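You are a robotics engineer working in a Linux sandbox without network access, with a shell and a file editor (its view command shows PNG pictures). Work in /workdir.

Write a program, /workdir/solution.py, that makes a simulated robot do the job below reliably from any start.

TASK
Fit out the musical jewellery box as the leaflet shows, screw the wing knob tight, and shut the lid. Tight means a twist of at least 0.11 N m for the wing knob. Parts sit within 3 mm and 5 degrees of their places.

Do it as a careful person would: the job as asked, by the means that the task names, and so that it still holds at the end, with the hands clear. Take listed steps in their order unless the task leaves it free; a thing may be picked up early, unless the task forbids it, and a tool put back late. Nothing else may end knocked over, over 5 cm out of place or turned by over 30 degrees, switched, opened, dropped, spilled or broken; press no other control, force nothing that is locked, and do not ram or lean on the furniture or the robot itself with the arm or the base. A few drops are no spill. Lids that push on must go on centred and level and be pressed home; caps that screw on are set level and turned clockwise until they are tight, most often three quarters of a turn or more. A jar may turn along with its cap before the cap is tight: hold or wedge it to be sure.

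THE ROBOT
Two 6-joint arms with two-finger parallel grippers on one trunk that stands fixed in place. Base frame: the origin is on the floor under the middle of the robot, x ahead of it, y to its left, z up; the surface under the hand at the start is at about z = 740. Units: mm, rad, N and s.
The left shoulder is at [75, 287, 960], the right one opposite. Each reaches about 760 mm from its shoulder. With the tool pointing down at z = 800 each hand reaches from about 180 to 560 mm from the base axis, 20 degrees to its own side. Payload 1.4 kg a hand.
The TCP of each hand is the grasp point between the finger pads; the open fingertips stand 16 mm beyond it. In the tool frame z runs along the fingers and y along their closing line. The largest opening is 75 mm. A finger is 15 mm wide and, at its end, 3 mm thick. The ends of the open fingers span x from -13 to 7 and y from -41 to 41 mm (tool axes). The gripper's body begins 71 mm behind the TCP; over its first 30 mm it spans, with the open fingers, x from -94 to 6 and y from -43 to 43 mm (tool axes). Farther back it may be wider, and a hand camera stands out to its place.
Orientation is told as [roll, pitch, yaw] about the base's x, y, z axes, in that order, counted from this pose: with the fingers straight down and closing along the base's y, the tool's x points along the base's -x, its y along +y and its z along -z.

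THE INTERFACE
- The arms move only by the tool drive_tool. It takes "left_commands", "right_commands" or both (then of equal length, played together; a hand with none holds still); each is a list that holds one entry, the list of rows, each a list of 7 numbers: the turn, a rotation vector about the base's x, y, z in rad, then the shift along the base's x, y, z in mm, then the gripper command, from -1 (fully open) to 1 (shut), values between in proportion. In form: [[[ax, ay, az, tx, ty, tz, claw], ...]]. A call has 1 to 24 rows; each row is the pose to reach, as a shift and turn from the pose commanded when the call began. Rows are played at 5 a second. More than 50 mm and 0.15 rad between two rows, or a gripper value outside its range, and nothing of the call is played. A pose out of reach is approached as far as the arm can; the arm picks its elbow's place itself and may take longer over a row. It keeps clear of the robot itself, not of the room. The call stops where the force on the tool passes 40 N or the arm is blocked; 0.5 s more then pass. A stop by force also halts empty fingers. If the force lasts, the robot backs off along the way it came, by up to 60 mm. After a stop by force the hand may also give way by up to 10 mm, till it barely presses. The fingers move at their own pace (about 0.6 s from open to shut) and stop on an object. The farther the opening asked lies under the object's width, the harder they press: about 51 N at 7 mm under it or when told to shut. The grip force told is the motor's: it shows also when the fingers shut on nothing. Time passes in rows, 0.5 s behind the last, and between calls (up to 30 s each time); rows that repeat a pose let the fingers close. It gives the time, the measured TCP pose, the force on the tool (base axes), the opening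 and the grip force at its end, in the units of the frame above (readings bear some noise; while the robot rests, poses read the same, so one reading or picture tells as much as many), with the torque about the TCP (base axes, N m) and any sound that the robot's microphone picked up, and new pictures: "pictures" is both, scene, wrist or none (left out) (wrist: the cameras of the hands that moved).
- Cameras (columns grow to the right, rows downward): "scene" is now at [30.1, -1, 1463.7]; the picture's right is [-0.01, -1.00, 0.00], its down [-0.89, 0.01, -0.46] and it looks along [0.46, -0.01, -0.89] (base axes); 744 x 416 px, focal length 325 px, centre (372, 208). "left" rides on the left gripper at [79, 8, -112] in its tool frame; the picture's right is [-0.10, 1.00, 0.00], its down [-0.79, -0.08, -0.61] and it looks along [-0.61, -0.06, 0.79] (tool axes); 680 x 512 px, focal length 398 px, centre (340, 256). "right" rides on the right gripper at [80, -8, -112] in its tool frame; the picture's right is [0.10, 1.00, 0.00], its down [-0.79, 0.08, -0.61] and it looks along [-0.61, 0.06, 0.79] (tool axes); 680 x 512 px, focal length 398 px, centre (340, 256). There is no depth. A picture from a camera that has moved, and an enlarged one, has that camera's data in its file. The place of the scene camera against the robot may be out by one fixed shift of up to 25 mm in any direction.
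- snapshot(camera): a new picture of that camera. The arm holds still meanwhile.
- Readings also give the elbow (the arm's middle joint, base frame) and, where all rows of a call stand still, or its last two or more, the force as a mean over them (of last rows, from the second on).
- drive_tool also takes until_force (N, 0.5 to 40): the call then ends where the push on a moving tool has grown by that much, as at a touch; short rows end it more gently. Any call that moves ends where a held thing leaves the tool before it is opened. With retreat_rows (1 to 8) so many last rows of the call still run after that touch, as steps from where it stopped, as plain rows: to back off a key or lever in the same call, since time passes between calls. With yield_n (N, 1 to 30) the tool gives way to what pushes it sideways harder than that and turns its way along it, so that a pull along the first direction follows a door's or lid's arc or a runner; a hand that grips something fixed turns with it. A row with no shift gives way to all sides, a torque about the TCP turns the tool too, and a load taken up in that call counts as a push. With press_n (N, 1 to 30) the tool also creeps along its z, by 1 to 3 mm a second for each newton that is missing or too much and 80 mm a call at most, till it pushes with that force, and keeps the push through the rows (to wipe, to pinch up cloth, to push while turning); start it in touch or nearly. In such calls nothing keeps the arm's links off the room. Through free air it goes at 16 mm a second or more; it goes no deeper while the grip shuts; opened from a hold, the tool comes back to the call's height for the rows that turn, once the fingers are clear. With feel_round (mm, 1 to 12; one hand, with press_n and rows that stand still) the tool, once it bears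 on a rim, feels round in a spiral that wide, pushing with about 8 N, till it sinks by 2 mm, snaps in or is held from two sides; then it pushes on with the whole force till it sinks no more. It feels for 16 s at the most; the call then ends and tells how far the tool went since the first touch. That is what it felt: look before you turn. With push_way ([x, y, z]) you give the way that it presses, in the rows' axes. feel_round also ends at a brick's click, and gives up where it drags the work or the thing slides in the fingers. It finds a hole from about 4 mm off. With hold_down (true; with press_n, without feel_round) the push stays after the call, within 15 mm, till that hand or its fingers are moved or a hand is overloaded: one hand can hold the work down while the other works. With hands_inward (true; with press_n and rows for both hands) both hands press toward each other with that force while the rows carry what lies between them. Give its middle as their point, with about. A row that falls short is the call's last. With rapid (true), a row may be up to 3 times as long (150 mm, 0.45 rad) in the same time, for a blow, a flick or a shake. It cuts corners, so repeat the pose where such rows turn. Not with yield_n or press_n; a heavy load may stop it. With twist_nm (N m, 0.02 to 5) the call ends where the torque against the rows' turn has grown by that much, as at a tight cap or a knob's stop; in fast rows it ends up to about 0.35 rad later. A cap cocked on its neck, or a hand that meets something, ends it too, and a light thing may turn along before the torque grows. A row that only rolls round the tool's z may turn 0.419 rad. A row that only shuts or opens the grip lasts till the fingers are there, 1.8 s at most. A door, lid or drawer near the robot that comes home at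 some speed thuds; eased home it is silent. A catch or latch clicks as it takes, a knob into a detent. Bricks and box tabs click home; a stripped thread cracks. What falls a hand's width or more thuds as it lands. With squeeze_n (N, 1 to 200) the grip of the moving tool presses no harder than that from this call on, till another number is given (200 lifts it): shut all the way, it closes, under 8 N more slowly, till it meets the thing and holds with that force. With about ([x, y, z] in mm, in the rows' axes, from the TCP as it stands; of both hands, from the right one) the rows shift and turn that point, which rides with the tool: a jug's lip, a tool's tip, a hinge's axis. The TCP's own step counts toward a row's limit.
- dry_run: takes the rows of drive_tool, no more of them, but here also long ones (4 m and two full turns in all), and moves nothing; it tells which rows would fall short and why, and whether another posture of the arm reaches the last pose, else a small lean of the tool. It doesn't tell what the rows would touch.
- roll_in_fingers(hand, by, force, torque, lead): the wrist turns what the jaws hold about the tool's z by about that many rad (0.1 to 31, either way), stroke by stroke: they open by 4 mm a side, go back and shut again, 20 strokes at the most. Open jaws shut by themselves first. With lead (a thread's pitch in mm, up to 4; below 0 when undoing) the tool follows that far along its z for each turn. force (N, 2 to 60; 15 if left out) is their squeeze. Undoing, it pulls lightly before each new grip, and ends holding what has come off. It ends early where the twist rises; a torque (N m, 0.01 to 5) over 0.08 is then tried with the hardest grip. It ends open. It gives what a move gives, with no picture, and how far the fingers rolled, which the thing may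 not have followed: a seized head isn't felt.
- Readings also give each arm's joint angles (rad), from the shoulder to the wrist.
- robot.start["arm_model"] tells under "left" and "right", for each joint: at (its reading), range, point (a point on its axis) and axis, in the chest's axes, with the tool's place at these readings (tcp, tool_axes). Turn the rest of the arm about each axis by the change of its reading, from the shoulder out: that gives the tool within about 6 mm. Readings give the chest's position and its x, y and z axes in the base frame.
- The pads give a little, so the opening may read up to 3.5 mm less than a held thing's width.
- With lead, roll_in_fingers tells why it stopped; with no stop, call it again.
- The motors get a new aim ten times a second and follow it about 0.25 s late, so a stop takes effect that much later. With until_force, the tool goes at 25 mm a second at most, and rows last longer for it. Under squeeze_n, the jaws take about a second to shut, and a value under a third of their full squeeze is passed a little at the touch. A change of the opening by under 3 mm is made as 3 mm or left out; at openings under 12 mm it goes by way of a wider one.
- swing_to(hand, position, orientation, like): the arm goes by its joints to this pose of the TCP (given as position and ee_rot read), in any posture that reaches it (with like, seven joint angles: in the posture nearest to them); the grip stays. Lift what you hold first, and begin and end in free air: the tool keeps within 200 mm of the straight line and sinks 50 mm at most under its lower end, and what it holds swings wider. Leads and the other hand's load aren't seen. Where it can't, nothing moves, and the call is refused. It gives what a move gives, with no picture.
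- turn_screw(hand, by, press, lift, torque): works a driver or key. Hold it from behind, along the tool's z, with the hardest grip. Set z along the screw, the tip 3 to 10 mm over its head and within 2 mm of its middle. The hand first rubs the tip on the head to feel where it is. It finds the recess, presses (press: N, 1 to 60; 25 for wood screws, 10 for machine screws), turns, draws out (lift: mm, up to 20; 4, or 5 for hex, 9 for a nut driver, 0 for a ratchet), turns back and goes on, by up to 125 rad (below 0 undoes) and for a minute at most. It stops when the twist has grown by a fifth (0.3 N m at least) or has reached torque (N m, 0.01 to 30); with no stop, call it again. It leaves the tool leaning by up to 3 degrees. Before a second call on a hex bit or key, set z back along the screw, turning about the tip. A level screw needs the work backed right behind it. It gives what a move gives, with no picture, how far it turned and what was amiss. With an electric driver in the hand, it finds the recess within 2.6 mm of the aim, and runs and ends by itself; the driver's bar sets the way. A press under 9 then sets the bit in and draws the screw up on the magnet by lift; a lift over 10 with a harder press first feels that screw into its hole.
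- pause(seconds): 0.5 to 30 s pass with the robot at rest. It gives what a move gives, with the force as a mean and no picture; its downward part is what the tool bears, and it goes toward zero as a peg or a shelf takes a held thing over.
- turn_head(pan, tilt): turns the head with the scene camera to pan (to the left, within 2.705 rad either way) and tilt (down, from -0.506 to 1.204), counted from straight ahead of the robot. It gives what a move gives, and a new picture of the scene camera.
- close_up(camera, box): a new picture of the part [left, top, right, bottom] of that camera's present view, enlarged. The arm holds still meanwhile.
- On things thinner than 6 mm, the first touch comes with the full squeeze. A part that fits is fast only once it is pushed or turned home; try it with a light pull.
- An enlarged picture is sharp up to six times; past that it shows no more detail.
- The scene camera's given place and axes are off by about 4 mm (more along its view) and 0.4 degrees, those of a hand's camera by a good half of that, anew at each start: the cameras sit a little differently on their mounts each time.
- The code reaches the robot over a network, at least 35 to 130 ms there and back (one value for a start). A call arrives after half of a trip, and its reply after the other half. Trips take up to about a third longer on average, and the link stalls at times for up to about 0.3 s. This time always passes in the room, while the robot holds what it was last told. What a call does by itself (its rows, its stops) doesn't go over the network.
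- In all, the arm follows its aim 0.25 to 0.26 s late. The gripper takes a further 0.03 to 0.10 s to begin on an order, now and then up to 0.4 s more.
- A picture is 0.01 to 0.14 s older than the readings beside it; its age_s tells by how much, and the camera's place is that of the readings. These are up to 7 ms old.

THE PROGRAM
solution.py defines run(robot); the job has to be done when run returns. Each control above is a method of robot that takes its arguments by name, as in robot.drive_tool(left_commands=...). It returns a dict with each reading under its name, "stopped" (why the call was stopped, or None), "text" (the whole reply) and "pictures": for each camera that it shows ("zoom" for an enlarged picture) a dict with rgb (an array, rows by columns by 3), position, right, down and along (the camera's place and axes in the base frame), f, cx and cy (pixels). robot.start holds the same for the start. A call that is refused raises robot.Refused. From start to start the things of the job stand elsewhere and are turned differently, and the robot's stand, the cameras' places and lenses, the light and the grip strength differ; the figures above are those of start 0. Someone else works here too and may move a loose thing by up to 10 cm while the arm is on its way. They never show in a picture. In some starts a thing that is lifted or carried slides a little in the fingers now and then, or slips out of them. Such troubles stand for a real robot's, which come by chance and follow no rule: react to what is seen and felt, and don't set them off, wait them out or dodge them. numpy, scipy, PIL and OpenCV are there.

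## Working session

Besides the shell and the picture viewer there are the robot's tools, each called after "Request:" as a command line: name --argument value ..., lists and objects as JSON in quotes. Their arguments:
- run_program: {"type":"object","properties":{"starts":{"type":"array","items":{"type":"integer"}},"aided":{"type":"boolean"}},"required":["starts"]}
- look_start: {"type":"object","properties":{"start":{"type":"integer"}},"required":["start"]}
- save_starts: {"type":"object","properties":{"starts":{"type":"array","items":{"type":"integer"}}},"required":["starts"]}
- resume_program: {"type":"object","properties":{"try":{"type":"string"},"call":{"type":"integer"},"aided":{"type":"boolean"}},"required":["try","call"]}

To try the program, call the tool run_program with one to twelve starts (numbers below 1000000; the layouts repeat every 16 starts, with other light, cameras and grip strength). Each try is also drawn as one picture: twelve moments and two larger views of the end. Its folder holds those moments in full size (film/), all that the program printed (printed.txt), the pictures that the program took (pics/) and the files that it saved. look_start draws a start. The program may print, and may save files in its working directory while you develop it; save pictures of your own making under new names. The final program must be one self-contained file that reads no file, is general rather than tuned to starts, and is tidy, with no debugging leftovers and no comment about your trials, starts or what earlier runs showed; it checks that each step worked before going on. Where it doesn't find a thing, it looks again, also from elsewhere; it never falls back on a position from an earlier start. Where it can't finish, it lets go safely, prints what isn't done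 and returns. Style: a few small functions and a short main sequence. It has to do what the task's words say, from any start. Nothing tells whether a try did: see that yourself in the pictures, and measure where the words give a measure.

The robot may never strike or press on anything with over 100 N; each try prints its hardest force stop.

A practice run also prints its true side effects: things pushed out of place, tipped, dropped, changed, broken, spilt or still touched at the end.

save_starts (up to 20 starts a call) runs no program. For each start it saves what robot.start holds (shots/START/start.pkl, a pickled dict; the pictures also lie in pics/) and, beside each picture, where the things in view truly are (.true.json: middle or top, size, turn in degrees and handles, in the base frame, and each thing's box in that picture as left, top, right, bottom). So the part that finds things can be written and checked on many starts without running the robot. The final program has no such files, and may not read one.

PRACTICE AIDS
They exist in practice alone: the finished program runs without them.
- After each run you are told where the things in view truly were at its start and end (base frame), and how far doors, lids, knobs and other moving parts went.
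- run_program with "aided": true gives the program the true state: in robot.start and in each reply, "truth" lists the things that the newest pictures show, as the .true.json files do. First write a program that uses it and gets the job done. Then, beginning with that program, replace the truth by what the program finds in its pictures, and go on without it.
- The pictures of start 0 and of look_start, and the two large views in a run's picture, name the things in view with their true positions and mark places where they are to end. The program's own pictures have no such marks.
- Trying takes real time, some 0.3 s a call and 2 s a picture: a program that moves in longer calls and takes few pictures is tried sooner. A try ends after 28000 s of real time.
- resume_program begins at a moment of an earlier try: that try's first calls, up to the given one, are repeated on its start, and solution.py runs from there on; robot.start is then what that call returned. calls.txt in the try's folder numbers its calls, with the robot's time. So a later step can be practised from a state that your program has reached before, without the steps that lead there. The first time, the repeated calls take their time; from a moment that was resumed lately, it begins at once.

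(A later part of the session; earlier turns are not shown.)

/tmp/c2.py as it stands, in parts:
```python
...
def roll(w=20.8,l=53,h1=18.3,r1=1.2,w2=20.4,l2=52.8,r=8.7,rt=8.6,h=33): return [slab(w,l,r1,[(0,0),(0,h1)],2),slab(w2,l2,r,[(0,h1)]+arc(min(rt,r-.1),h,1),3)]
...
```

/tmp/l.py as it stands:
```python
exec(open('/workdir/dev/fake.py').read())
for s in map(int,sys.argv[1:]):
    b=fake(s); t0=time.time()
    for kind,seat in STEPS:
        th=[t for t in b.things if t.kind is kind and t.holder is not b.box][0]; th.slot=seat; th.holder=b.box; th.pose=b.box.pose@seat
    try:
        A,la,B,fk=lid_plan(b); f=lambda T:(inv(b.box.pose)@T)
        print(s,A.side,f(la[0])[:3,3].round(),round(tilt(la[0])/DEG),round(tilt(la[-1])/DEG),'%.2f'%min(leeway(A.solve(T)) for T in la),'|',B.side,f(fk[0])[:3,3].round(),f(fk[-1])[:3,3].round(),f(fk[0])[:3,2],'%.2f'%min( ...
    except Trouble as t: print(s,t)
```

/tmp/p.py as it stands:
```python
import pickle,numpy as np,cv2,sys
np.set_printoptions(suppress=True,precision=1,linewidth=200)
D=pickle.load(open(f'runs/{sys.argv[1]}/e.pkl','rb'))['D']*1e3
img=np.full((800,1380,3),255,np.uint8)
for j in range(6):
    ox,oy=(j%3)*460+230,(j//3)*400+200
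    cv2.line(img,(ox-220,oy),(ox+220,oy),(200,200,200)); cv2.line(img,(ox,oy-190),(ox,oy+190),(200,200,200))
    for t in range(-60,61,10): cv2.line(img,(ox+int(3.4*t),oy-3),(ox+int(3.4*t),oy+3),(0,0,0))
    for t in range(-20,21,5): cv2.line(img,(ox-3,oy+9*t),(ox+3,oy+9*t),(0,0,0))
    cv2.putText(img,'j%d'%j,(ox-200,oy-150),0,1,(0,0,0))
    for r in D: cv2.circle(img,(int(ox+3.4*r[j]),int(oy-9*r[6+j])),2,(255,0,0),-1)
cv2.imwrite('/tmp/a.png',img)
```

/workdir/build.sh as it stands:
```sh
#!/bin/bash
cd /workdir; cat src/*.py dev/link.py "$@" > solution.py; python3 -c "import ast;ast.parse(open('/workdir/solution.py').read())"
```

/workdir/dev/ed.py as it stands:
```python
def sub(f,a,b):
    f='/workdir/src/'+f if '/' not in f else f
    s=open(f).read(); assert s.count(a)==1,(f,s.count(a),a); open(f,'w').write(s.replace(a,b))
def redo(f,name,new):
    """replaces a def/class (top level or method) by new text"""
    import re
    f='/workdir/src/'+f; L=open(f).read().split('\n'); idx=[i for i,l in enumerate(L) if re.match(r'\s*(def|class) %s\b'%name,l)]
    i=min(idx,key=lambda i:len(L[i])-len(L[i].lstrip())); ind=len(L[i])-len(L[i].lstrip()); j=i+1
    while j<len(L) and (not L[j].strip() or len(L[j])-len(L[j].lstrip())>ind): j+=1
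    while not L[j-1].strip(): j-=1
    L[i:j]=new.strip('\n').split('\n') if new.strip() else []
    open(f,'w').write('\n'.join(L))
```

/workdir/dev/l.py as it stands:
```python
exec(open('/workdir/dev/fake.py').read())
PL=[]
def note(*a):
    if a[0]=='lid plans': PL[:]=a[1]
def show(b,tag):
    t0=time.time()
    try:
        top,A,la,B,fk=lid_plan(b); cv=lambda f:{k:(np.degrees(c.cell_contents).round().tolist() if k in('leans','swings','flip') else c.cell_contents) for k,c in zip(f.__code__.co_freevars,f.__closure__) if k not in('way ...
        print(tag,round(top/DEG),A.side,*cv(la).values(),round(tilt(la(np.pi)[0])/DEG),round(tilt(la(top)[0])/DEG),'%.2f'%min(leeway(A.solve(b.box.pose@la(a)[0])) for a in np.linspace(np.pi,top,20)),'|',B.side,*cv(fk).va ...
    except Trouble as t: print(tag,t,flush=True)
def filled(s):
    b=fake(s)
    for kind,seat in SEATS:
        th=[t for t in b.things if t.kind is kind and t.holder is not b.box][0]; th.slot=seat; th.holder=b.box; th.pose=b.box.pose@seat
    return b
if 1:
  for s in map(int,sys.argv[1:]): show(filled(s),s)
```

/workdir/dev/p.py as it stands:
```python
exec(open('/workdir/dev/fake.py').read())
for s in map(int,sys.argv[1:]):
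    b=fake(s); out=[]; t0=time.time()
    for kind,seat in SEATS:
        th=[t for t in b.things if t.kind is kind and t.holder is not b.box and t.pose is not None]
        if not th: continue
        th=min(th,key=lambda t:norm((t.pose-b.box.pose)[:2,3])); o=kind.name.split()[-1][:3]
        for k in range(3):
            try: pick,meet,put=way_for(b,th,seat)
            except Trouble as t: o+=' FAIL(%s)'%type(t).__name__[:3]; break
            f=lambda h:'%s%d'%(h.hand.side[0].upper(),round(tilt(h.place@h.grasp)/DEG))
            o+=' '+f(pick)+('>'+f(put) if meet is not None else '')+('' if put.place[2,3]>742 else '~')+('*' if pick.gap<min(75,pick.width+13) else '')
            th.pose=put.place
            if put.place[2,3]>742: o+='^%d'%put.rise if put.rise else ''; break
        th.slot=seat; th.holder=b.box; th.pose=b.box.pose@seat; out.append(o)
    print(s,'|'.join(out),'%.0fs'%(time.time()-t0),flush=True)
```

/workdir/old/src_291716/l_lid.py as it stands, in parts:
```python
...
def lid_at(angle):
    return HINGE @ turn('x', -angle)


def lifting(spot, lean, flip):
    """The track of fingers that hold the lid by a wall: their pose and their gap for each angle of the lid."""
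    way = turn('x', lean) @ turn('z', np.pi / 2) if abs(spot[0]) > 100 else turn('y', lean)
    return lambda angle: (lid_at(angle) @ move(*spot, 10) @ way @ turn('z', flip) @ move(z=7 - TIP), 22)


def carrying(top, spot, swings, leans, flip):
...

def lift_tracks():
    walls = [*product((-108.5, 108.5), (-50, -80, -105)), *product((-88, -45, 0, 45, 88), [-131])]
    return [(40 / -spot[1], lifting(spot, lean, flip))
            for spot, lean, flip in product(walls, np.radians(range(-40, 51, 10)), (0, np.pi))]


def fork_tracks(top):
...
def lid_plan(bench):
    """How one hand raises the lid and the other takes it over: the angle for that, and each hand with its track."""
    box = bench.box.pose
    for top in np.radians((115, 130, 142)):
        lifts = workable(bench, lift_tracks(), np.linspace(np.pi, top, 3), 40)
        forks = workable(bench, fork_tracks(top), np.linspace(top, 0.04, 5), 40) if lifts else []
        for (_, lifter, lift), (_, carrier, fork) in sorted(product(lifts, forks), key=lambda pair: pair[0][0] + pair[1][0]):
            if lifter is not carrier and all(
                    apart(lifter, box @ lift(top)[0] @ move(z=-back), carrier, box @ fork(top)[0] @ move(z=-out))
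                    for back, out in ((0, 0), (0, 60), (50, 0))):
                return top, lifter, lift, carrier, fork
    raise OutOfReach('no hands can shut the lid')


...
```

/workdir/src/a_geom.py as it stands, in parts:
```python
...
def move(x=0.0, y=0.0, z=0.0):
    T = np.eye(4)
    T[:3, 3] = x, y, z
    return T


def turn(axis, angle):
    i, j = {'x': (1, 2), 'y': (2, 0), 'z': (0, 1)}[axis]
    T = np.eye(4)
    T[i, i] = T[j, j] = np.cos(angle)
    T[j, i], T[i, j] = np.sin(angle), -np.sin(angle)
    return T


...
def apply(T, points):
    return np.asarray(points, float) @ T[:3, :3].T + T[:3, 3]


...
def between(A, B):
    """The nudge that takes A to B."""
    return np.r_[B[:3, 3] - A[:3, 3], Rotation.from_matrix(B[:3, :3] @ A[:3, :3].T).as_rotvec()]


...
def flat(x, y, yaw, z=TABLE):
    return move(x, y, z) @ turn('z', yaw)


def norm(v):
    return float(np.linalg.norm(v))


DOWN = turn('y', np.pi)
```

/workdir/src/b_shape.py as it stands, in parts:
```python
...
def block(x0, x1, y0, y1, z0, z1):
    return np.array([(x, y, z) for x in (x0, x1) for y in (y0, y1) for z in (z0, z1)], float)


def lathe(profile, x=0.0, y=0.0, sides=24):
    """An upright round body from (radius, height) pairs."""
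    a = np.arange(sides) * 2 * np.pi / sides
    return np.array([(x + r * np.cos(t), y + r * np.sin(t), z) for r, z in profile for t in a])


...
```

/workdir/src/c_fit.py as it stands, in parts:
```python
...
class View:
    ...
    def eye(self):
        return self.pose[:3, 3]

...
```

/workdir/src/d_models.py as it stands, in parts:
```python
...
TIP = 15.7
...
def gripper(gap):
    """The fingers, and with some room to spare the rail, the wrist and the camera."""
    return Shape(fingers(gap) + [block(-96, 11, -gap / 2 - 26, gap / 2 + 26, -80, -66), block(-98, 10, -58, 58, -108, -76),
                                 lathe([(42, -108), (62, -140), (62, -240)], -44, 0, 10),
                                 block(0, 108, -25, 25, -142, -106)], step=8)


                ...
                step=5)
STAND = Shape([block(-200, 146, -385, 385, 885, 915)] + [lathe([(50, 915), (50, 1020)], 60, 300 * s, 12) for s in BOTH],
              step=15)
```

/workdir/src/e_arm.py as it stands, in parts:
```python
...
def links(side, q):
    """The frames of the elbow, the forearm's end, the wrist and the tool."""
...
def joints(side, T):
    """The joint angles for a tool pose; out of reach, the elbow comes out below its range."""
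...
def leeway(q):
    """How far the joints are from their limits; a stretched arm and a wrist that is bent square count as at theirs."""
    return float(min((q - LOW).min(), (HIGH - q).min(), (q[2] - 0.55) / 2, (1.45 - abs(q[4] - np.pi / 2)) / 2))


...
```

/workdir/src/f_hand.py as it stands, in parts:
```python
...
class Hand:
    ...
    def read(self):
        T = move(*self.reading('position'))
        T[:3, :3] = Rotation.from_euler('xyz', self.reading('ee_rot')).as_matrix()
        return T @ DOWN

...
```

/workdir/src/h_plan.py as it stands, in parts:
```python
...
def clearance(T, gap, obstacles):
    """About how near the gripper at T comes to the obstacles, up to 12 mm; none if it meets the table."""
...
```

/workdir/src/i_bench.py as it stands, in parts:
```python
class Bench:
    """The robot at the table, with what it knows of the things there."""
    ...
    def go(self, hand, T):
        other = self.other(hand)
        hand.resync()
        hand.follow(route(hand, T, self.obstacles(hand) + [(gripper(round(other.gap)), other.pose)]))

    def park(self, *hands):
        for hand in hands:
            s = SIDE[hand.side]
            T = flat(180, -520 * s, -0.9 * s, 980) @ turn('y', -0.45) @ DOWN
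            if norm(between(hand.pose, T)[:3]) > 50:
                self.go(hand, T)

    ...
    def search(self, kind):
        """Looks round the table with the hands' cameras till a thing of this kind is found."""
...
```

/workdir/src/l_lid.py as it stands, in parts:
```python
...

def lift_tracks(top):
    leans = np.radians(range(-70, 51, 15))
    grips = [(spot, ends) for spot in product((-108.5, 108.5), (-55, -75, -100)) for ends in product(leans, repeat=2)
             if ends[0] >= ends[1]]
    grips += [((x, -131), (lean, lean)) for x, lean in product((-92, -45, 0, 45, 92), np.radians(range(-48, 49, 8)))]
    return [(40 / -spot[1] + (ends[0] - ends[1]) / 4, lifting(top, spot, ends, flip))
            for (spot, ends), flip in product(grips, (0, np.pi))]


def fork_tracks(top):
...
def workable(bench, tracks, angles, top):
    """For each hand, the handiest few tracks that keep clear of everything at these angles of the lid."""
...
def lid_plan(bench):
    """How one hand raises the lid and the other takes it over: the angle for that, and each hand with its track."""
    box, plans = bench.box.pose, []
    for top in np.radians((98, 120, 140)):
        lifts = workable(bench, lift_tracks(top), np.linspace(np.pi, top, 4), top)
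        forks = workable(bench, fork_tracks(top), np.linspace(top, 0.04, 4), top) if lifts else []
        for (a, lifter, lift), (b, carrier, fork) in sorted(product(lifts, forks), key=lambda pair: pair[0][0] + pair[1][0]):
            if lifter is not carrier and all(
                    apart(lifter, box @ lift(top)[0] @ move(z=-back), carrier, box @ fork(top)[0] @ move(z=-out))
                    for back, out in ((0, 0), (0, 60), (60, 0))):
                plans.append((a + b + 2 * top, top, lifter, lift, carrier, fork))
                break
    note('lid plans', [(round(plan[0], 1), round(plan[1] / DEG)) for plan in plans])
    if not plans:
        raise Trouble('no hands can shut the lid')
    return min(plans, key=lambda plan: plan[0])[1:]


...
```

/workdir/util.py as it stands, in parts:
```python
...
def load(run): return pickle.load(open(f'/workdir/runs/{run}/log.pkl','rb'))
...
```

Request:
run_program --starts '[1]' --aided true

```text
start 1: the program ran to its end; ended at 233 s after 142 calls; force stops 0; side effects: none; picture: runs/036_start1/film.png
truly, at the start (base frame, mm): jewellery box middle [396.0, -146.0, 757.0], turned -88.0 degrees; long divider middle [308.0, 95.0, 761.0], turned 4.0 degrees; short divider middle [311.0, 50.0, 761.0], turned 4.0 degrees; short divider middle [314.0, 5.0, 761.0], turned 4.0 degrees; music movement middle [377.0, -442.0, 757.0], turned 125.0 degrees; movement cover middle [295.0, 251.0, 756.0], turned 24.0 degrees; ring roll middle [254.0, -191.0, 757.0], turned -143.0 degrees; ring roll middle [243.0, -56.0, 757.0], turned 59.0 degrees; ring roll middle [198.0, -496.0, 757.0], turned -44.0 degrees; watch pillow middle [405.0, -341.0, 757.0], turned 46.0 degrees; watch pillow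 middle [251.0, -401.0, 757.0], turned 40.0 degrees; earring pad middle [512.0, -415.0, 755.0], turned -5.0 degrees; wing knob middle [515.0, 143.0, 746.0], turned -45.0 degrees; divider rack middle [311.0, 50.0, 748.0], turned -86.0 degrees; parts rest middle [318.0, 261.0, 747.0], turned 24.0 degrees; jewellery box glass lid middle [530.0, -141.0, 753.0], turned to 180.0 degrees (shut 0.0, open 180.0)
truly, at the end (base frame, mm): jewellery box middle [405.0, -152.0, 757.0], turned -82.0 degrees; long divider middle [308.0, 95.0, 761.0], turned 4.0 degrees; short divider middle [311.0, 50.0, 761.0], turned 4.0 degrees; short divider middle [314.0, 5.0, 761.0], turned 4.0 degrees; music movement middle [377.0, -442.0, 757.0], turned 125.0 degrees; movement cover middle [295.0, 251.0, 756.0], turned 24.0 degrees; ring roll middle [254.0, -191.0, 757.0], turned -143.0 degrees; ring roll middle [243.0, -56.0, 757.0], turned 59.0 degrees; ring roll middle [198.0, -496.0, 757.0], turned -44.0 degrees; watch pillow middle [405.0, -341.0, 757.0], turned 46.0 degrees; watch pillow middle [251.0, -401.0, 757.0], turned 40.0 degrees; earring pad middle [512.0, -415.0, 755.0], turned -5.0 degrees; wing knob middle [515.0, 143.0, 746.0], turned -45.0 degrees; jewellery box glass lid middle [538.0, -134.0, 753.0], turned to 180.0 degrees (shut 0.0, open 180.0); leaflet middle [724.0, -114.0, 873.0], turned -94.0 degrees; card drawer middle [338.0, 565.0, 755.0], turned -94.0 degrees
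truly, parts that move: jewellery box glass lid turns from 0 (shut) to 180 (open) degrees: 180 at the start, 124.9 to 180 on the way, 180 at the end
```

```bash
cd /workdir && grep -v -e sight -e learn runs/036_start1/notes.txt | cut -c1-150
```

```text
13 13s survey []
27 58s head lid 0.70 179.00 [0.1 -0.1 -1.1 -0.1 0.3 0.0]
27 58s TRY 3 -112 right 0.56 45
37 76s grip 6.80 42.90
38 78s 160.00 6.80 42.50
39 78s TRUTH lid [180.0] [([392.0, -149.0, 766.0], -89.0)]
40 81s 135.00 6.80 42.80
41 81s TRUTH lid [180.0] [([384.0, -151.0, 779.0], -90.0)]
42 83s 110.00 6.80 42.70
43 83s TRUTH lid [180.0] [([361.0, -152.0, 788.0], -90.0)]
44 87s 145.00 6.80 42.90
45 87s TRUTH lid [177.6] [([385.0, -149.0, 774.0], -87.0)]
46 90s 180.00 6.80 42.80
47 90s TRUTH lid [175.2] [([394.0, -149.0, 757.0], -86.0)]
53 100s head lid 0.69 180.00 [-3.0 -4.3 -0.4 -0.1 -0.0 2.7]
53 100s TRY 5 -112 right 0.55 45
72 126s grip 7.10 7.30
73 128s 160.00 7.10 8.50
74 128s TRUTH lid [163.0] [([393.0, -149.0, 757.0], -86.0)]
75 131s 135.00 7.10 7.80
76 131s TRUTH lid [139.6] [([392.0, -150.0, 758.0], -87.0)]
77 134s 110.00 7.10 8.90
78 134s TRUTH lid [124.9] [([387.0, -152.0, 763.0], -89.0)]
79 137s 145.00 7.10 7.20
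80 137s TRUTH lid [142.2] [([401.0, -150.0, 757.0], -84.0)]
81 141s 180.00 7.10 7.20
82 141s TRUTH lid [176.3] [([401.0, -150.0, 757.0], -84.0)]
88 150s head lid 0.71 180.00 [5.6 -2.5 -0.4 -0.1 -0.1 1.9]
88 150s TRY 8 -112 right 0.52 45
98 168s grip 6.80 33.90
99 171s 160.00 6.80 33.60
100 171s TRUTH lid [178.9] [([398.0, -151.0, 765.0], -85.0)]
101 173s 135.00 6.80 34.00
102 173s TRUTH lid [179.0] [([390.0, -153.0, 778.0], -86.0)]
103 176s 110.00 6.80 34.20
104 176s TRUTH lid [179.4] [([372.0, -156.0, 788.0], -87.0)]
105 179s 145.00 6.80 34.00
106 179s TRUTH lid [175.9] [([391.0, -152.0, 773.0], -84.0)]
107 183s 180.00 6.80 34.00
108 183s TRUTH lid [173.9] [([404.0, -151.0, 757.0], -83.0)]
114 192s head lid 0.72 180.00 [1.6 -3.7 -0.6 -0.1 -0.1 2.0]
114 192s TRY 3 -85 right 0.59 45
129 215s grip 7.10 5.70
130 217s 160.00 7.10 6.40
131 217s TRUTH lid [177.6] [([402.0, -151.0, 764.0], -83.0)]
132 220s 135.00 7.10 6.10
133 220s TRUTH lid [176.0] [([396.0, -152.0, 774.0], -84.0)]
134 222s 110.00 7.10 6.50
135 222s TRUTH lid [174.8] [([385.0, -153.0, 783.0], -85.0)]
136 226s 145.00 7.10 6.30
137 226s TRUTH lid [169.2] [([399.0, -152.0, 768.0], -83.0)]
138 229s 180.00 7.10 6.90
139 229s TRUTH lid [174.4] [([405.0, -152.0, 757.0], -82.0)]
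```

```bash
cd /workdir && python3 - <<'E'
exec(open('/workdir/dev/ed.py').read())
redo('l_lid.py','lifting','''
def lifting(spot, lean, flip):
    """The pose and the gap, for each angle of the lid, of fingers that hold it by a wall."""
    way = turn('x', lean) @ turn('z', np.pi / 2) if abs(spot[0]) > 100 else turn('y', lean)
    return lambda angle: (lid_at(angle) @ move(*spot, 9) @ way @ turn('z', flip) @ move(z=8 - TIP), 22)
''')
redo('l_lid.py','lift_tracks','''
def lift_tracks():
    spots = [*product((-108.5, 108.5), (-55, -75, -100, -115)), *product((-92, -45, 0, 45, 92), [-131])]
    return [(40 / -spot[1], lifting(spot, lean, flip))
            for spot, lean, flip in product(spots, np.radians(range(-60, 61, 6)), (0, np.pi))]
''')
sub('l_lid.py',"lift_tracks(top), np","lift_tracks(), np")
sub('l_lid.py',"np.radians((98, 120, 140))","np.radians((98, 112, 126, 140, 150))")
s=open('dev/l.py').read()
s=s.replace("""    except Trouble as t: print(tag,t,flush=True)""","""    except Trouble as t: print(tag,t,[[(round(min([w[0] for w in ws if w[1] is h],default=99),1)) for ws in (workable(b,lift_tracks(),np.linspace(np.pi,top,4),top),workable(b,fork_tracks(top),np.linspace(top,0.04,4),top)) for h in b.hands] for top in np.radians((98,112,126,140,150))],flush=True)""").replace("if k not in('way','top')","if k not in('way','top')")
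open('dev/l.py','w').write(s)
E
./build.sh; (python3 dev/l.py 0 1 2 3 4 5 6 7 > /tmp/l1 & python3 dev/l.py 8 9 10 11 12 13 14 15 > /tmp/l2; wait); cat /tmp/l1 /tmp/l2 | sed 's/np.float64//g'
```

```text
0 140 right 0.0 (108.5, -100) 24 64 0.13 | left 180.0 [-25.0, 28.0] (-96, -118.5) [90.0, 45.0] 0.13 [(12.4, 140)] 4s
1 126 right 0.0 (108.5, -100) 18 72 0.36 | left 180.0 [-25.0, 28.0] (-96, -118.5) [68.0, 68.0] 0.32 [(13.0, 112), (7.3, 126), (8.4, 140), (8.8, 150)] 8s
2 140 right 0.0 (108.5, -100) 24 64 0.16 | left 180.0 [-25.0, 42.0] (-96, -118.5) [90.0, 45.0] 0.11 [(13.0, 140), (13.8, 150)] 4s
3 112 right 180.0 (45, -131) 18 69 0.26 | left 180.0 [-25.0, 28.0] (-96, -118.5) [68.0, 90.0] 0.22 [(8.5, 98), (7.8, 112), (7.8, 126), (8.0, 140), (8.3, 150)] 11s
4 no hands can shut the lid [[99, 99, (2.8), (3.9)], [99, 99, (6.4), (9.0)], [99, 99, (7.1), 99], [99, 99, 99, 99], [99, 99, 99, 99]]
5 126 right 0.0 (108.5, -100) 18 72 0.35 | left 180.0 [-25.0, 28.0] (-96, -118.5) [68.0, 90.0] 0.26 [(8.4, 98), (8.8, 112), (7.8, 126), (8.2, 140), (8.2, 150)] 13s
6 no hands can shut the lid [[99, 99, (2.0), (2.3)], [99, 1.3, (2.3), (2.3)], [99, 0.8, (3.4), (2.3)], [99, 0.6, (3.6), (2.4)], [99, 0.5, (4.0), (2.7)]]
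7 150 right 0.0 (108.5, -100) 30 60 0.24 | left 180.0 [-25.0, 42.0] (-96, -118.5) [90.0, 45.0] 0.09 [(23.1, 126), (14.8, 140), (14.0, 150)] 5s
8 98 left 0.0 (-108.5, -55) 30 52 0.28 | right 180.0 [-25.0, 42.0] (96, -118.5) [45.0, 68.0] 0.23 [(8.6, 98), (8.6, 112), (8.8, 126), (9.7, 140)] 13s
9 126 right 0.0 (108.5, -100) 18 72 0.26 | left 180.0 [-25.0, 28.0] (-96, -118.5) [68.0, 68.0] 0.29 [(9.6, 112), (7.6, 126), (8.5, 140), (8.9, 150)] 8s
10 98 right 0.0 (108.5, -100) 12 70 0.18 | left 0.0 [0.0, 28.0] (-96, -118.5) [45.0, 68.0] 0.26 [(8.2, 98), (9.7, 112), (13.8, 126)] 12s
11 no hands can shut the lid [[99, 99, (2.9), (2.1)], [99, 99, (5.7), (2.8)], [99, 99, 99, (5.0)], [99, 99, 99, (9.0)], [99, 99, 99, 99]]
12 140 right 0.0 (108.5, -100) 24 64 0.20 | left 180.0 [-25.0, 28.0] (-96, -85) [90.0, 68.0] 0.15 [(10.3, 140)] 4s
13 112 left 180.0 (-45, -131) 54 77 0.29 | right 180.0 [-25.0, 42.0] (96, -85) [45.0, 90.0] 0.20 [(11.5, 98), (9.5, 112), (9.8, 126)] 13s
14 150 right 0.0 (108.5, -100) 30 60 0.22 | left 180.0 [-25.0, 28.0] (-96, -118.5) [90.0, 68.0] 0.21 [(9.5, 150)] 3s
15 no hands can shut the lid [[99, 99, (2.6), (2.6)], [99, 99, (3.6), (9.5)], [99, 99, (6.8), (9.2)], [99, 99, 99, 99], [99, 99, 99, 99]]
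```

```bash
cd /workdir && ls old; for d in old/src_29*; do grep -c draw_nearer $d/l_lid.py; done; d=$(ls -d old/src_29* | head -1); python3 - <<'E'
import glob,re
f=[x for x in sorted(glob.glob('/workdir/old/src_29*/l_lid.py')) if 'draw_nearer' in open(x).read()][-1]; s=open(f).read()
for n in ('draw_nearer','push_back','shut'):
    m=re.search(r'def %s\(.*?(?=\n\n\n|\Z)'%n,s,re.S); print(m.group(0) if m else None); print()
E
grep -h -i -A3 -e 'draw' -e 'push' runs/0{2,3}*/notes.txt | head -30
```

```text
k_lid.py
src_1535
src_291716
1
def draw_nearer(bench):
    """Slides the box toward the robot by its lid, as far as there is room."""
    box = bench.box.pose
    way = min((s * box[:3, k] for k in (0, 1) for s in BOTH), key=lambda axis: axis[0])
    others = np.vstack([apply(t.pose, t.kind.shape.points) for t in bench.standing(bench.box)
                        if t.kind.colour and t.holder is not bench.box])
    shifts = list(takewhile(lambda M: OPEN_BOX.distance(apply(inv(M @ box), others)) > 5
                            and apply(M @ box, OPEN_BOX.corners)[:, 0].min() > 280,
                            (move(*way * distance) for distance in range(15, 51, 5))))
    choice = [item for item in workable(bench, lift_tracks(), [np.pi], 6)
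              if shifts and effort(item[1], shifts[-1] @ box @ item[2](np.pi)[0]) < np.inf]
    if not choice:
        raise Trouble('the box cannot be drawn nearer')
    _, hand, track = min(choice, key=lambda item: item[0])
    pinch_lid(bench, hand, track)
    bench.home = bench.box.pose if bench.home is None else bench.home
    hand.glide(shifts[-1] @ hand.pose, 4)
    bench.place(bench.box, shifts[-1] @ bench.box.pose)
    let_go(hand, 20)
    bench.sight(hand, bench.box, 15)

def push_back(bench):
    """Pushes the shut box back to where it stood, if it was drawn nearer."""
    if bench.box.pose is None:
        bench.survey()
    while bench.home is not None and norm(away := apply(inv(bench.box.pose), bench.home[:3, 3])) > 30:
        quarter = round(np.arctan2(away[1], away[0]) * 2 / np.pi)
        face, stretch = turn('z', quarter * np.pi / 2) @ move((-112, -67)[quarter % 2], 0, 16), abs(away).max()

        def tool(along, lean, flip):
            return bench.box.pose @ face @ move(along) @ turn('y', -lean) @ turn('z', flip) @ DOWN @ move(z=-TIP)

        hand, *stance = min(product(bench.hands, np.radians((25, 35, 45)), (0, np.pi)), key=lambda way: sum(
            effort(way[0], T) + 100 * (clearance(T, 60, bench.obstacles(way[0], bench.box)) < 8)
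            for T in (tool(-25, *way[1:]), tool(stretch, *way[1:]))))
        hand.grip(60)
        bench.reach(hand, tool(-25, *stance))
        bench.sight(hand, bench.box, 15)
        hand.glide(tool(-25, *stance))
        hand.glide(tool(stretch - 10, *stance), 5)
        bench.place(bench.box, bench.box.pose @ face @ move(stretch - 7) @ inv(face))
        hand.glide(tool(-25, *stance))
        hand.glide(raised(hand.pose, LIFT))
        bench.sight(hand, bench.box, 20)


def shut(bench):
    """One hand raises the lid, and the other takes it over and lets it down."""
    if bench.box.pose is None:
        bench.survey()
    top, lifter, lift, carrier, fork = lid_plan(bench)
    note('lid plan', top / DEG, lifter.side)
    pinch_lid(bench, lifter, lift)
    try:
        swing_lid(bench, lifter, lift, np.pi, top)
        fork_lid(bench, carrier, fork, top)
    except Trouble:
        back_off(carrier)
        swing_lid(bench, lifter, lift, top, np.pi)
        raise
    tell(bench, None)
    lifter.slacken()
    lifter.grip(24)
    lifter.glide(lifter.pose @ move(z=-50), 6)
    bench.park(lifter)
    lower_lid(bench, carrier, fork, top)
    angle = sight_lid(bench, carrier, np.radians((0, 1.5, 3, 6, 180)), 6)
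    tell(bench, None)
    carrier.glide(raised(carrier.pose, 60))
    if angle is None or angle > 2 * DEG:
        raise Trouble('the lid is not shut')
    bench.box.kind = replace(JEWEL_BOX, shape=SHUT_BOX)
```

```bash
cd /workdir && cat dev/env.py; cat > /tmp/t.py <<'E'
exec(open('/workdir/dev/env.py').read())
L=pickle.load(open('/workdir/runs/035_start8/log.pkl','rb'))
for i in (57,58,59,61,62,64,66):
    r=L[i]['r']
    if 'left_position' not in r: continue
    T=move(*r['left_position']); T[:3,:3]=Rotation.from_euler('xyz',r['left_ee_rot']).as_matrix(); T=T@DOWN
    q=joints('left',T); print(i,L[i]['name'],r['left_position'],T[:3,2].round(2),T[:3,0].round(2),q.round(2),[f[:3,3].round() for f in links('left',q)[:3]],round(clearance(T,24,[(STAND,np.eye(4))]),1), r['stopped'],[ (k,r[k]) for k in r if 'reach' in k])
    P=apply(T,gripper(24).corners); print('   least x',P[P[:,0].argmin()].round(), 'cam',apply(T,(79,0,-112)).round())
E
python3 /tmp/t.py; grep -l "robot's body" runs/*/printed.txt runs/*/notes.txt | head
```

```text
import glob
for f in sorted(glob.glob('/workdir/src/*.py'))+['/workdir/dev/tools.py']: exec(compile(open(f).read(),f,'exec'))
57 drive_tool [324.0, 76.1, 842.9] [ 0.76  0.3  -0.58] [-0.54 -0.21 -0.82] [1.02 0.31 2.21 0.39 2.51 1.28] [array([ 113.,  213., 1211.]), array([ 212.,   50., 1047.]), array([221.,  35., 975.])] 12 None []
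   least x [125.  36. 977.] cam [197.  26. 843.]
58 drive_tool [323.9, 76.2, 842.9] [ 0.76  0.3  -0.58] [-0.54 -0.21 -0.82] [1.02 0.31 2.21 0.39 2.51 1.28] [array([ 113.,  213., 1211.]), array([ 213.,   50., 1047.]), array([221.,  35., 975.])] 12 None []
   least x [125.  36. 977.] cam [196.  26. 843.]
59 drive_tool [319.0, 75.8, 848.4] [ 0.75  0.31 -0.58] [-0.54 -0.21 -0.82] [1.04 0.3  2.19 0.45 2.51 1.32] [array([ 110.,  215., 1212.]), array([ 210.,   46., 1053.]), array([217.,  34., 981.])] 12 None [('left hand out of reach, approached as far as the arm can', "row 3 (row 3: the arm would meet the robot's body; short by 5.0 mm and 0.0 rad)")]
   least x [121.  34. 983.] cam [192.  24. 849.]
61 drive_tool [319.1, 75.4, 849.9] [ 0.76  0.31 -0.58] [-0.54 -0.22 -0.82] [1.04 0.3  2.19 0.45 2.51 1.32] [array([ 110.,  216., 1212.]), array([ 210.,   47., 1054.]), array([217.,  34., 982.])] 12 None []
   least x [121.  34. 984.] cam [192.  24. 850.]
62 drive_tool [319.1, 75.1, 851.0] [ 0.76  0.31 -0.57] [-0.53 -0.22 -0.82] [1.04 0.3  2.19 0.45 2.52 1.32] [array([ 109.,  216., 1212.]), array([ 209.,   46., 1055.]), array([216.,  33., 982.])] 12 None [('left hand out of reach, approached as far as the arm can', "row 1 (row 1: the arm would meet the robot's body; short by 12.0 mm and 0.035 rad)")]
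   least x [120.  33. 983.] cam [192.  24. 850.]
64 drive_tool [319.0, 74.8, 853.0] [ 0.76  0.31 -0.57] [-0.53 -0.22 -0.82] [1.04 0.3  2.18 0.47 2.52 1.34] [array([ 109.,  216., 1212.]), array([ 209.,   44., 1057.]), array([216.,  32., 984.])] 12 None []
   least x [120.  32. 985.] cam [192.  22. 852.]
runs/014_start1/printed.txt
runs/014_start13/printed.txt
runs/035_start8/printed.txt
runs/035_start8/notes.txt
```

View /workdir/runs/035_start8/film.png

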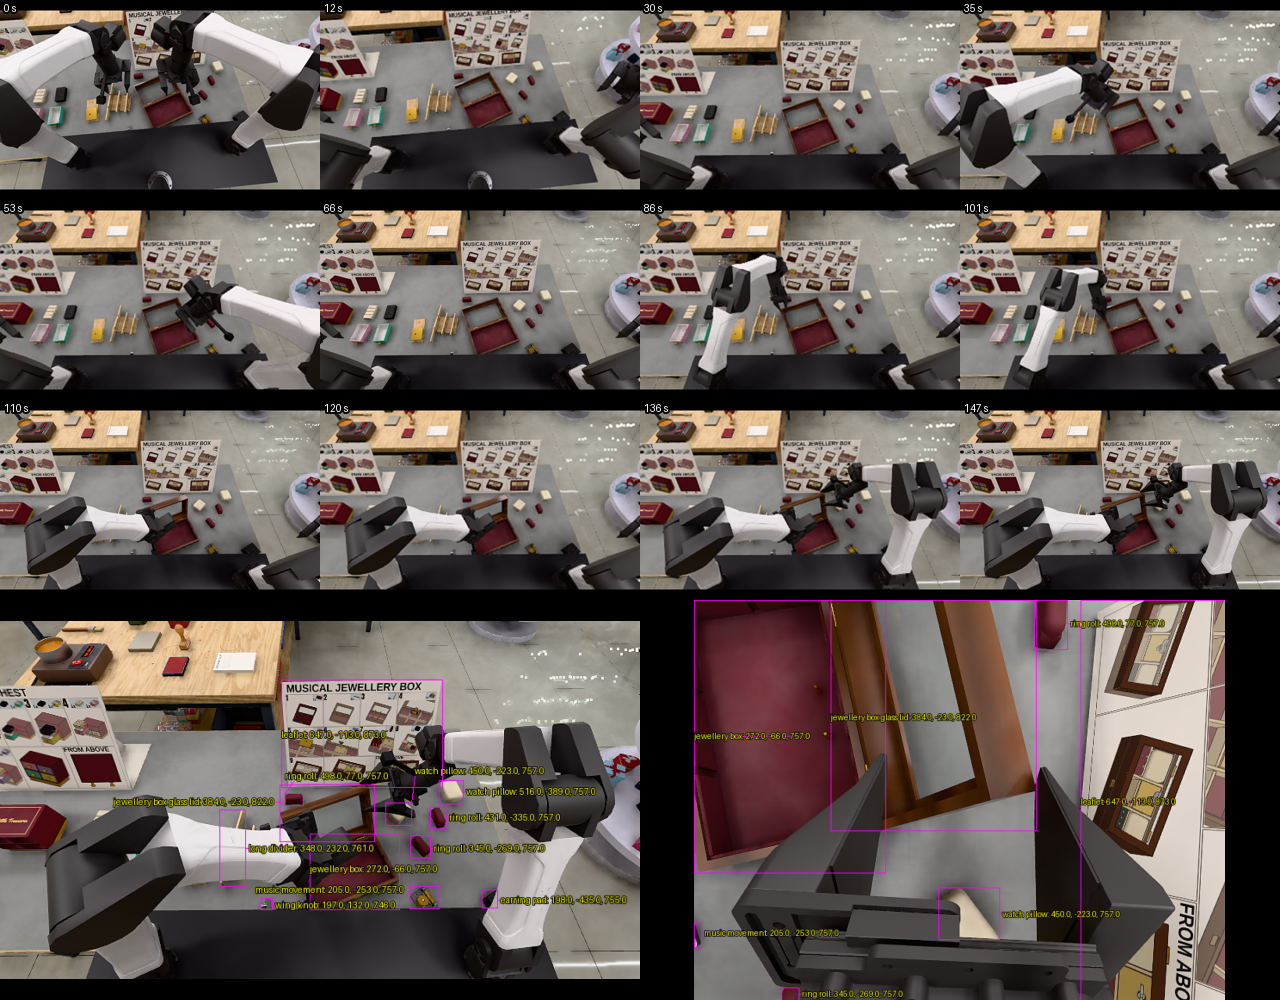

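```bash
cd /workdir && cat > dev/e18.py <<'E'
def run(robot):
    b=Bench(robot); b.park(*b.hands); h=b.hands[0]; out=[]; rng=np.random.default_rng(1)
    b.go(h,flat(380,200,0,950)@DOWN)
    for k in range(2000):
        R=flat(0,0,rng.uniform(-1.2,0.6),0)@turn('y',-rng.uniform(-0.5,1.3))@turn('x',rng.uniform(-0.4,0.4))@DOWN@turn('z',rng.uniform(-2,2))
        y,z=rng.uniform(-150,520),rng.uniform(755,900)
        xs=[x for x in range(400,100,-10)]
        Ts=list(takewhile(lambda T:leeway(joints('left',T))>0.02,[move(x,y,z)@R for x in xs]))
        if len(Ts)<12 or clearance(Ts[0],24,[(STAND,np.eye(4))])<12: continue
        rows=[[*np.roll(between(h.aim,T),3).tolist(),-1] for T in [Ts[0],Ts[-1]]]
        try: r=robot.dry_run(left_commands=[rows])
        except robot.Refused as e: out.append((Ts[0],Ts[-1],'REF '+str(e))); continue
        out.append((Ts[0],Ts[-1],r['text']))
        if len(out)>=160: break
    pickle.dump(out,open('dry.pkl','wb'))
E
./build.sh dev/e18.py
```

```text
(no output)
```

Request:
run_program --starts '[8]'

```text
start 8: the program ran to its end; ended at 25 s after 165 calls; force stops 0; side effects: none; picture: runs/037_start8/film.png
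truly, at the start (base frame, mm): jewellery box middle [273.0, -66.0, 757.0], turned -70.0 degrees; long divider middle [348.0, 232.0, 761.0], turned -7.0 degrees; short divider middle [343.0, 187.0, 761.0], turned -7.0 degrees; short divider middle [337.0, 142.0, 761.0], turned -7.0 degrees; music movement middle [205.0, -253.0, 757.0], turned 28.0 degrees; movement cover middle [289.0, 324.0, 756.0], turned 6.0 degrees; ring roll middle [498.0, 77.0, 757.0], turned -176.0 degrees; ring roll middle [431.0, -335.0, 757.0], turned -79.0 degrees; ring roll middle [345.0, -269.0, 757.0], turned -59.0 degrees; watch pillow middle [450.0, -223.0, 757.0], turned -45.0 degrees; watch pillow middle [516.0, -389.0, 757.0], turned 9.0 degrees; earring pad middle [198.0, -435.0, 755.0], turned -61.0 degrees; wing knob middle [197.0, 132.0, 746.0], turned 12.0 degrees; divider rack middle [343.0, 187.0, 748.0], turned -97.0 degrees; jewellery box glass lid middle [399.0, -21.0, 753.0], turned to 180.0 degrees (shut 0.0, open 180.0); parts rest middle [314.0, 326.0, 747.0], turned 6.0 degrees
truly, at the end (base frame, mm): jewellery box middle [273.0, -66.0, 757.0], turned -70.0 degrees; long divider middle [348.0, 232.0, 761.0], turned -7.0 degrees; short divider middle [343.0, 187.0, 761.0], turned -7.0 degrees; short divider middle [337.0, 142.0, 761.0], turned -7.0 degrees; music movement middle [205.0, -253.0, 757.0], turned 28.0 degrees; movement cover middle [289.0, 324.0, 756.0], turned 6.0 degrees; ring roll middle [498.0, 77.0, 757.0], turned -176.0 degrees; ring roll middle [431.0, -335.0, 757.0], turned -79.0 degrees; ring roll middle [345.0, -269.0, 757.0], turned -59.0 degrees; watch pillow middle [450.0, -223.0, 757.0], turned -45.0 degrees; watch pillow middle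 [516.0, -389.0, 757.0], turned 9.0 degrees; earring pad middle [198.0, -435.0, 755.0], turned -61.0 degrees; wing knob middle [197.0, 132.0, 746.0], turned 12.0 degrees; divider rack middle [343.0, 187.0, 748.0], turned -97.0 degrees; parts rest middle [314.0, 326.0, 747.0], turned 6.0 degrees; jewellery box glass lid middle [399.0, -21.0, 753.0], turned to 180.0 degrees (shut 0.0, open 180.0)
truly, parts that move: jewellery box glass lid turns from 0 (shut) to 180 (open) degrees: 180 at the start, 180 to 180 on the way, 180 at the end
```

```bash
cd /workdir && python3 - <<'E'
import pickle
o=pickle.load(open('runs/037_start8/dry.pkl','rb')); print(len(o))
for a,b,t in o[:6]: print(a[:3,3].round(),b[:3,3].round(),t[:400].replace('\n',' | '))
E
```

```text
160
[400. 355. 833.] [110. 355. 833.] left hand would fall short: row 2 (row 2: the arm would meet the robot's body; short by 139.0 mm and 0.0 rad; no clear posture reaches the last pose from here)
[400. -60. 813.] [110. -60. 813.] left hand would fall short: row 2 (row 2: the arm would meet the robot's body; short by 183.0 mm and 0.0 rad; no clear posture reaches the last pose from here)
[400. 175. 897.] [110. 175. 897.] every row is in reach
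[400. 261. 888.] [110. 261. 888.] left hand would fall short: row 2 (row 2: the arm would meet the robot's body; short by 40.0 mm and 0.0 rad; no clear posture reaches the last pose from here)
[400. 280. 879.] [110. 280. 879.] left hand would fall short: row 2 (row 2: the arm would meet the robot's body; short by 120.0 mm and 0.0 rad; no clear posture reaches the last pose from here)
[400. 192. 864.] [110. 192. 864.] left hand would fall short: row 2 (row 2: the arm would meet the robot's body; short by 69.0 mm and 0.0 rad; no clear posture reaches the last pose from here)
```

```bash
cd /workdir && cat > /tmp/t.py <<'E'
exec(open('/workdir/dev/env.py').read())
import re
o=pickle.load(open('/workdir/runs/037_start8/dry.pkl','rb')); D=[]
for a,b,t in o:
    m=re.search(r"row 2: the arm would meet the robot's body; short by ([\d.]+) mm",t)
    if m and 'row 1' not in t: D.append((move(float(m.group(1)))@b,True))
    elif 'every row' in t: D.append((b,False))
print(len(D),sum(h for _,h in D))
def dist(P,lo,hi): return np.linalg.norm(np.maximum(np.maximum(lo-P,P-hi),0),axis=1)
G=gripper(75); pts=np.vstack([G.points,G.corners])
rows=[]
for T,h in D:
    P=apply(T,pts); d=dist(P,np.array([-200,-385,885]),np.array([146,385,915])); i=d.argmin()
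    cam=apply(T,(79,-8,-112))
    if h: rows.append((d[i],*pts[i],*P[i],*cam))
rows=np.array(sorted(rows,reverse=True)); np.set_printoptions(suppress=True,linewidth=200); print(rows[:45:2].round()); print(np.percentile(rows[:,0],[0,10,25,50,75,90,100]))
pickle.dump(D,open('/tmp/D.pkl','wb'))
E
python3 /tmp/t.py
```

```text
160 126
[[  66.   11.  -64.  -66.  150.  436.  844.   65.  461.  799.]
 [  41.  -26.  -64.  -66.  182.  403.  920.  197.  514.  981.]
 [  38.  -98.  -58. -108.  174.   81.  860.  318.  194.  883.]
 [  35.   11.   20.  -66.  180.  393.  916.  126.  344.  963.]
 [  34.   -1.  -64.  -66.  178.  382.  872.  251.  439.  926.]
 [  29.   11.   64.  -76.  175.  351.  922.  151.  276.  991.]
 [  28.   10.  -58. -104.  174.  262.  882.  200.  340.  860.]
 [  27.   66.   25. -106.  152.  307.  941.  154.  272.  951.]
 [  22.   -1.  -64.  -66.  168.  380.  880.  223.  473.  874.]
 [  22.   73.  -25. -142.  160.  193.  868.  178.  185.  839.]
 [  21.  104.  -25. -142.  156.    5.  867.  191.   14.  844.]
 [  20.  -96.  -64.  -80.  165.    8.  879.  267.  157.  835.]
 [  19.   96.   25. -142.  156.  312.  869.  191.  283.  853.]
 [  19.   73.  -25. -142.  158.  -96.  870.  178.  -86.  844.]
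 [  18.   10.  -58. -108.  164.  381.  898.  156.  465.  900.]
 [  17.   58.  -25. -106.  153.  186.  930.  141.  207.  944.]
 [  15.   58.  -25. -106.  151.  351.  929.  128.  357.  943.]
 [  13.   10.  -58. -108.  159.   43.  892.  183.  114.  932.]
 [  12.  -25.  -59. -161.  158.  205.  913.  201.  294.  835.]
 [  11.    6.  -36. -161.  156.   43.  919.  174.   92.  843.]
 [  10.    8.   59.  -51.  156.  144.  916.  103.   53.  962.]
 [   9.   11.   64.  -66.  152.  292.  921.  211.  204.  948.]
 [   8.   11.   64.  -66.  154.  283.  904.  226.  221.  957.]]
[ 0.    0.    0.    0.   15.55 27.81 65.66]
```

```bash
cd /workdir && cat > /tmp/t.py <<'E'
import pickle,numpy as np
from scipy.optimize import least_squares
np.set_printoptions(suppress=True,linewidth=200,precision=0)
D=pickle.load(open('/tmp/D.pkl','rb')); T=np.array([d[0] for d in D]); H=np.array([d[1] for d in D])
def sd(p):
    lo=np.array([-200,-p[0],p[1]]); hi=np.array([146,p[0],p[2]]); S=p[3:].reshape(-1,4)
    P=np.einsum('nij,kj->nki',T[:,:3,:3],S[:,:3])+T[:,None,:3,3]
    return (np.linalg.norm(np.maximum(np.maximum(lo-P,P-hi),0),axis=2)-S[:,3])
def res(p):
    d=sd(p).min(1); return np.r_[np.where(H,d,np.minimum(d,0)),(p-p0)*0.03]
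best=None; rng=np.random.default_rng(0)
for k in range(30):
    p0=np.array([400,880,920, 79,-8,-112,55, -20,40,-90,50, -20,-40,-90,50, -70,40,-90,50, -70,-40,-90,50,-44,0,-170,50,-10,0,-20,30],float)+rng.normal(0,8,31)*(k>0)
    r=least_squares(res,p0,loss='soft_l1',f_scale=3)
    if best is None or r.cost<best.cost: best=r
p=best.x; print(best.cost,p[:3]); print(p[3:].reshape(-1,4)); d=sd(p); print(np.bincount(d.argmin(1)[H])); print(np.sort(d.min(1)[H]))
E
python3 /tmp/t.py
```

```text
27.19719904780872 [454. 749. 992.]
[[ 150.  -24.  -82.    0.]
 [ -21.   37.  -88.    0.]
 [   2. -100.  -78.    0.]
 [ -43.   93.  -64.    0.]
 [-102.  -84.  -82.    0.]
 [  32.   55. -240.    0.]
 [ -14.   -8.  -28.    0.]]
[60  1 28  8 13 15  1]
[-0. -0. -0. -0. -0. -0. -0. -0. -0. -0. -0. -0. -0. -0. -0. -0. -0. -0. -0. -0. -0. -0. -0. -0. -0. -0. -0. -0. -0. -0. -0. -0. -0. -0. -0. -0. -0. -0. -0. -0. -0. -0. -0. -0. -0. -0. -0. -0. -0.
 -0. -0. -0. -0. -0. -0. -0. -0. -0. -0. -0. -0. -0. -0. -0. -0. -0. -0. -0. -0. -0. -0. -0. -0. -0. -0. -0. -0. -0. -0. -0. -0. -0. -0. -0. -0. -0. -0. -0. -0. -0. -0. -0. -0. -0. -0. -0. -0. -0.
 -0. -0. -0. -0. -0. -0. -0. -0. -0. -0. -0. -0. -0. -0. -0. -0.  0.  0.  0.  0.  0.  0.  0.  0.  0.  0.  0.  0.]
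```

```bash
cd /workdir && sed -i 's|    return (np.linalg.norm.*|    E=np.maximum(lo-P,P-hi); return np.linalg.norm(np.maximum(E,0),axis=2)+np.minimum(E.max(2),0)-S[:,3]|' /tmp/t.py && python3 /tmp/t.py
```

```text
1262.0520935585496 [413. 811. 850.]
[[  85.    7. -117.   37.]
 [ -28.   28. -103.   50.]
 [  -1.  -42.  -56.   41.]
 [ -23.   23.  -39.   64.]
 [ -83.  -57.  -68.   28.]
 [ -42.   -6. -169.   47.]
 [ -15.  -16.   -8.   54.]]
[30  0 26 20 15  2 33]
[-16. -15. -12. -11.  -9.  -8.  -8.  -8.  -7.  -6.  -6.  -5.  -5.  -5.  -4.  -4.  -4.  -3.  -3.  -3.  -3.  -3.  -3.  -3.  -2.  -2.  -2.  -2.  -2.  -2.  -2.  -2.  -2.  -2.  -2.  -1.  -1.  -1.  -1.
  -1.  -1.  -1.  -1.  -1.  -1.  -1.  -1.  -1.  -1.  -1.  -1.  -1.  -0.  -0.  -0.  -0.  -0.  -0.   0.   0.   0.   0.   0.   0.   0.   0.   0.   0.   0.   0.   0.   0.   1.   1.   1.   1.   1.   1.
   1.   1.   1.   1.   1.   1.   1.   1.   1.   2.   2.   2.   2.   2.   2.   2.   2.   2.   2.   2.   2.   3.   3.   3.   3.   3.   4.   4.   4.   4.   4.   5.   5.   5.   6.   6.   9.   9.  13.
  18.  20.  21.  22.  24.  30.  35.  38.  46.]
```

```bash
cd /workdir && cat > /tmp/t.py <<'E'
exec(open('/workdir/dev/env.py').read())
np.set_printoptions(suppress=True,linewidth=200,precision=0)
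D=pickle.load(open('/tmp/D.pkl','rb')); H=np.array([d[1] for d in D])
G=gripper(75); pts=np.vstack([G.points,G.corners]); P=np.array([apply(T,pts) for T,_ in D])
for y,z0,z1 in product((385,410),(885,850,820,790),(915,890,860)):
    if z0>=z1: continue
    E=np.maximum(np.array([-200,-y,z0])-P,P-np.array([146,y,z1])); d=(E.max(2)).min(1)
    print(y,z0,z1,np.percentile(d[H],[0,10,25,50,75,90,95,100]),'free',np.percentile(d[~H],[0,25,50,75]))
E
python3 /tmp/t.py; cat runs/014_start1/printed.txt | grep body | head -3
```

```text
385 885 915 [-15. -15. -14.  -5.  14.  24.  29.  50.] free [-15. -13.  14.  48.]
385 885 890 [-2. -2. -1.  7. 17. 26. 30. 50.] free [-2. -2. 16. 53.]
385 850 915 [-32. -31. -19.  -5.   9.  19.  22.  40.] free [-32. -21.  14.  48.]
385 850 890 [-20. -19.  -4.   5.  14.  22.  25.  40.] free [-20.  -7.  16.  53.]
385 850 860 [-5. -1.  8. 13. 19. 25. 33. 56.] free [-4. 11. 29. 58.]
385 820 915 [-47. -35. -19.  -6.   9.  19.  21.  38.] free [-46. -21.  14.  48.]
385 820 890 [-35. -20.  -5.   3.  14.  20.  22.  38.] free [-31.  -7.  16.  53.]
385 820 860 [-20.  -5.   6.  13.  19.  22.  32.  56.] free [-4. 11. 29. 58.]
385 790 915 [-62. -36. -19.  -6.   8.  19.  21.  38.] free [-46. -21.  14.  48.]
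385 790 890 [-40. -20.  -6.   3.  13.  19.  22.  38.] free [-31.  -7.  16.  53.]
385 790 860 [-30.  -5.   5.  13.  18.  22.  32.  56.] free [-4. 11. 29. 58.]
410 885 915 [-15. -15. -14.  -5.  13.  22.  28.  36.] free [-15. -14.   2.  34.]
410 885 890 [-2. -2. -1.  7. 17. 25. 28. 38.] free [-2. -2.  9. 38.]
410 850 915 [-32. -31. -20.  -5.   9.  19.  21.  28.] free [-32. -21.   2.  34.]
410 850 890 [-20. -19.  -4.   4.  14.  20.  22.  30.] free [-20. -14.   9.  38.]
410 850 860 [-5. -1.  8. 13. 19. 23. 26. 56.] free [-4. 10. 26. 41.]
410 820 915 [-47. -36. -20.  -6.   8.  19.  21.  28.] free [-46. -21.   2.  34.]
410 820 890 [-35. -20.  -6.   2.  13.  19.  21.  30.] free [-31. -14.   9.  38.]
410 820 860 [-20.  -5.   5.  13.  19.  22.  25.  56.] free [-4. 10. 26. 41.]
410 790 915 [-62. -37. -20.  -7.   7.  19.  21.  28.] free [-46. -21.   2.  34.]
410 790 890 [-40. -20.  -9.   2.  13.  19.  21.  30.] free [-31. -14.   9.  38.]
410 790 860 [-30.  -6.   3.  13.  18.  22.  25.  56.] free [-4. 10. 26. 41.]
760 0 right hand would fall short: row 14, 15, 16, 17, 18, 19, 20, 21, 22 (row 14: the arm would meet the robot's body; short by 4.0 mm and 0.0 rad; no clear posture reaches the last pose from here)
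760 90 right hand would fall short: row 14, 15, 16, 17, 18, 19, 20, 21, 22 (row 14: the arm would meet the robot's body; short by 8.0 mm and 0.0 rad; no clear posture reaches the last pose from here)
760 -90 right hand would fall short: row 14, 15, 16, 17, 18, 19, 20, 21, 22 (row 14: the arm would meet the robot's body; short by 7.0 mm and 0.0 rad; no clear posture reaches the last pose from here)
```

```bash
cd /workdir && (python3 dev/p.py 0 1 2 3 4 5 6 7 > /tmp/p1 & python3 dev/p.py 8 9 10 11 12 13 14 15 > /tmp/p2; wait); cat /tmp/p1 /tmp/p2 > /tmp/pa; python3 - <<'E'
exec(open('/workdir/dev/ed.py').read())
sub('d_models.py',"block(-200, 146, -385, 385, 885, 915)","block(-200, 166, -428, 428, 805, 912)")
sub('d_models.py',"lathe([(50, 915), (50, 1020)]","lathe([(55, 912), (55, 1020)]")
E
(python3 dev/p.py 0 1 2 3 4 5 6 7 > /tmp/p1 & python3 dev/p.py 8 9 10 11 12 13 14 15 > /tmp/p2; wait); cat /tmp/p1 /tmp/p2 > /tmp/pb; cat /tmp/pa; echo; diff <(sed 's/ [0-9]*s$//' /tmp/pa) <(sed 's/ [0-9]*s$//' /tmp/pb) | grep '>' 
```

```text
Still running in the background as job /tmp/bash_jobs.1000/f5a6c2bd4ba7 (pid 7733).
```

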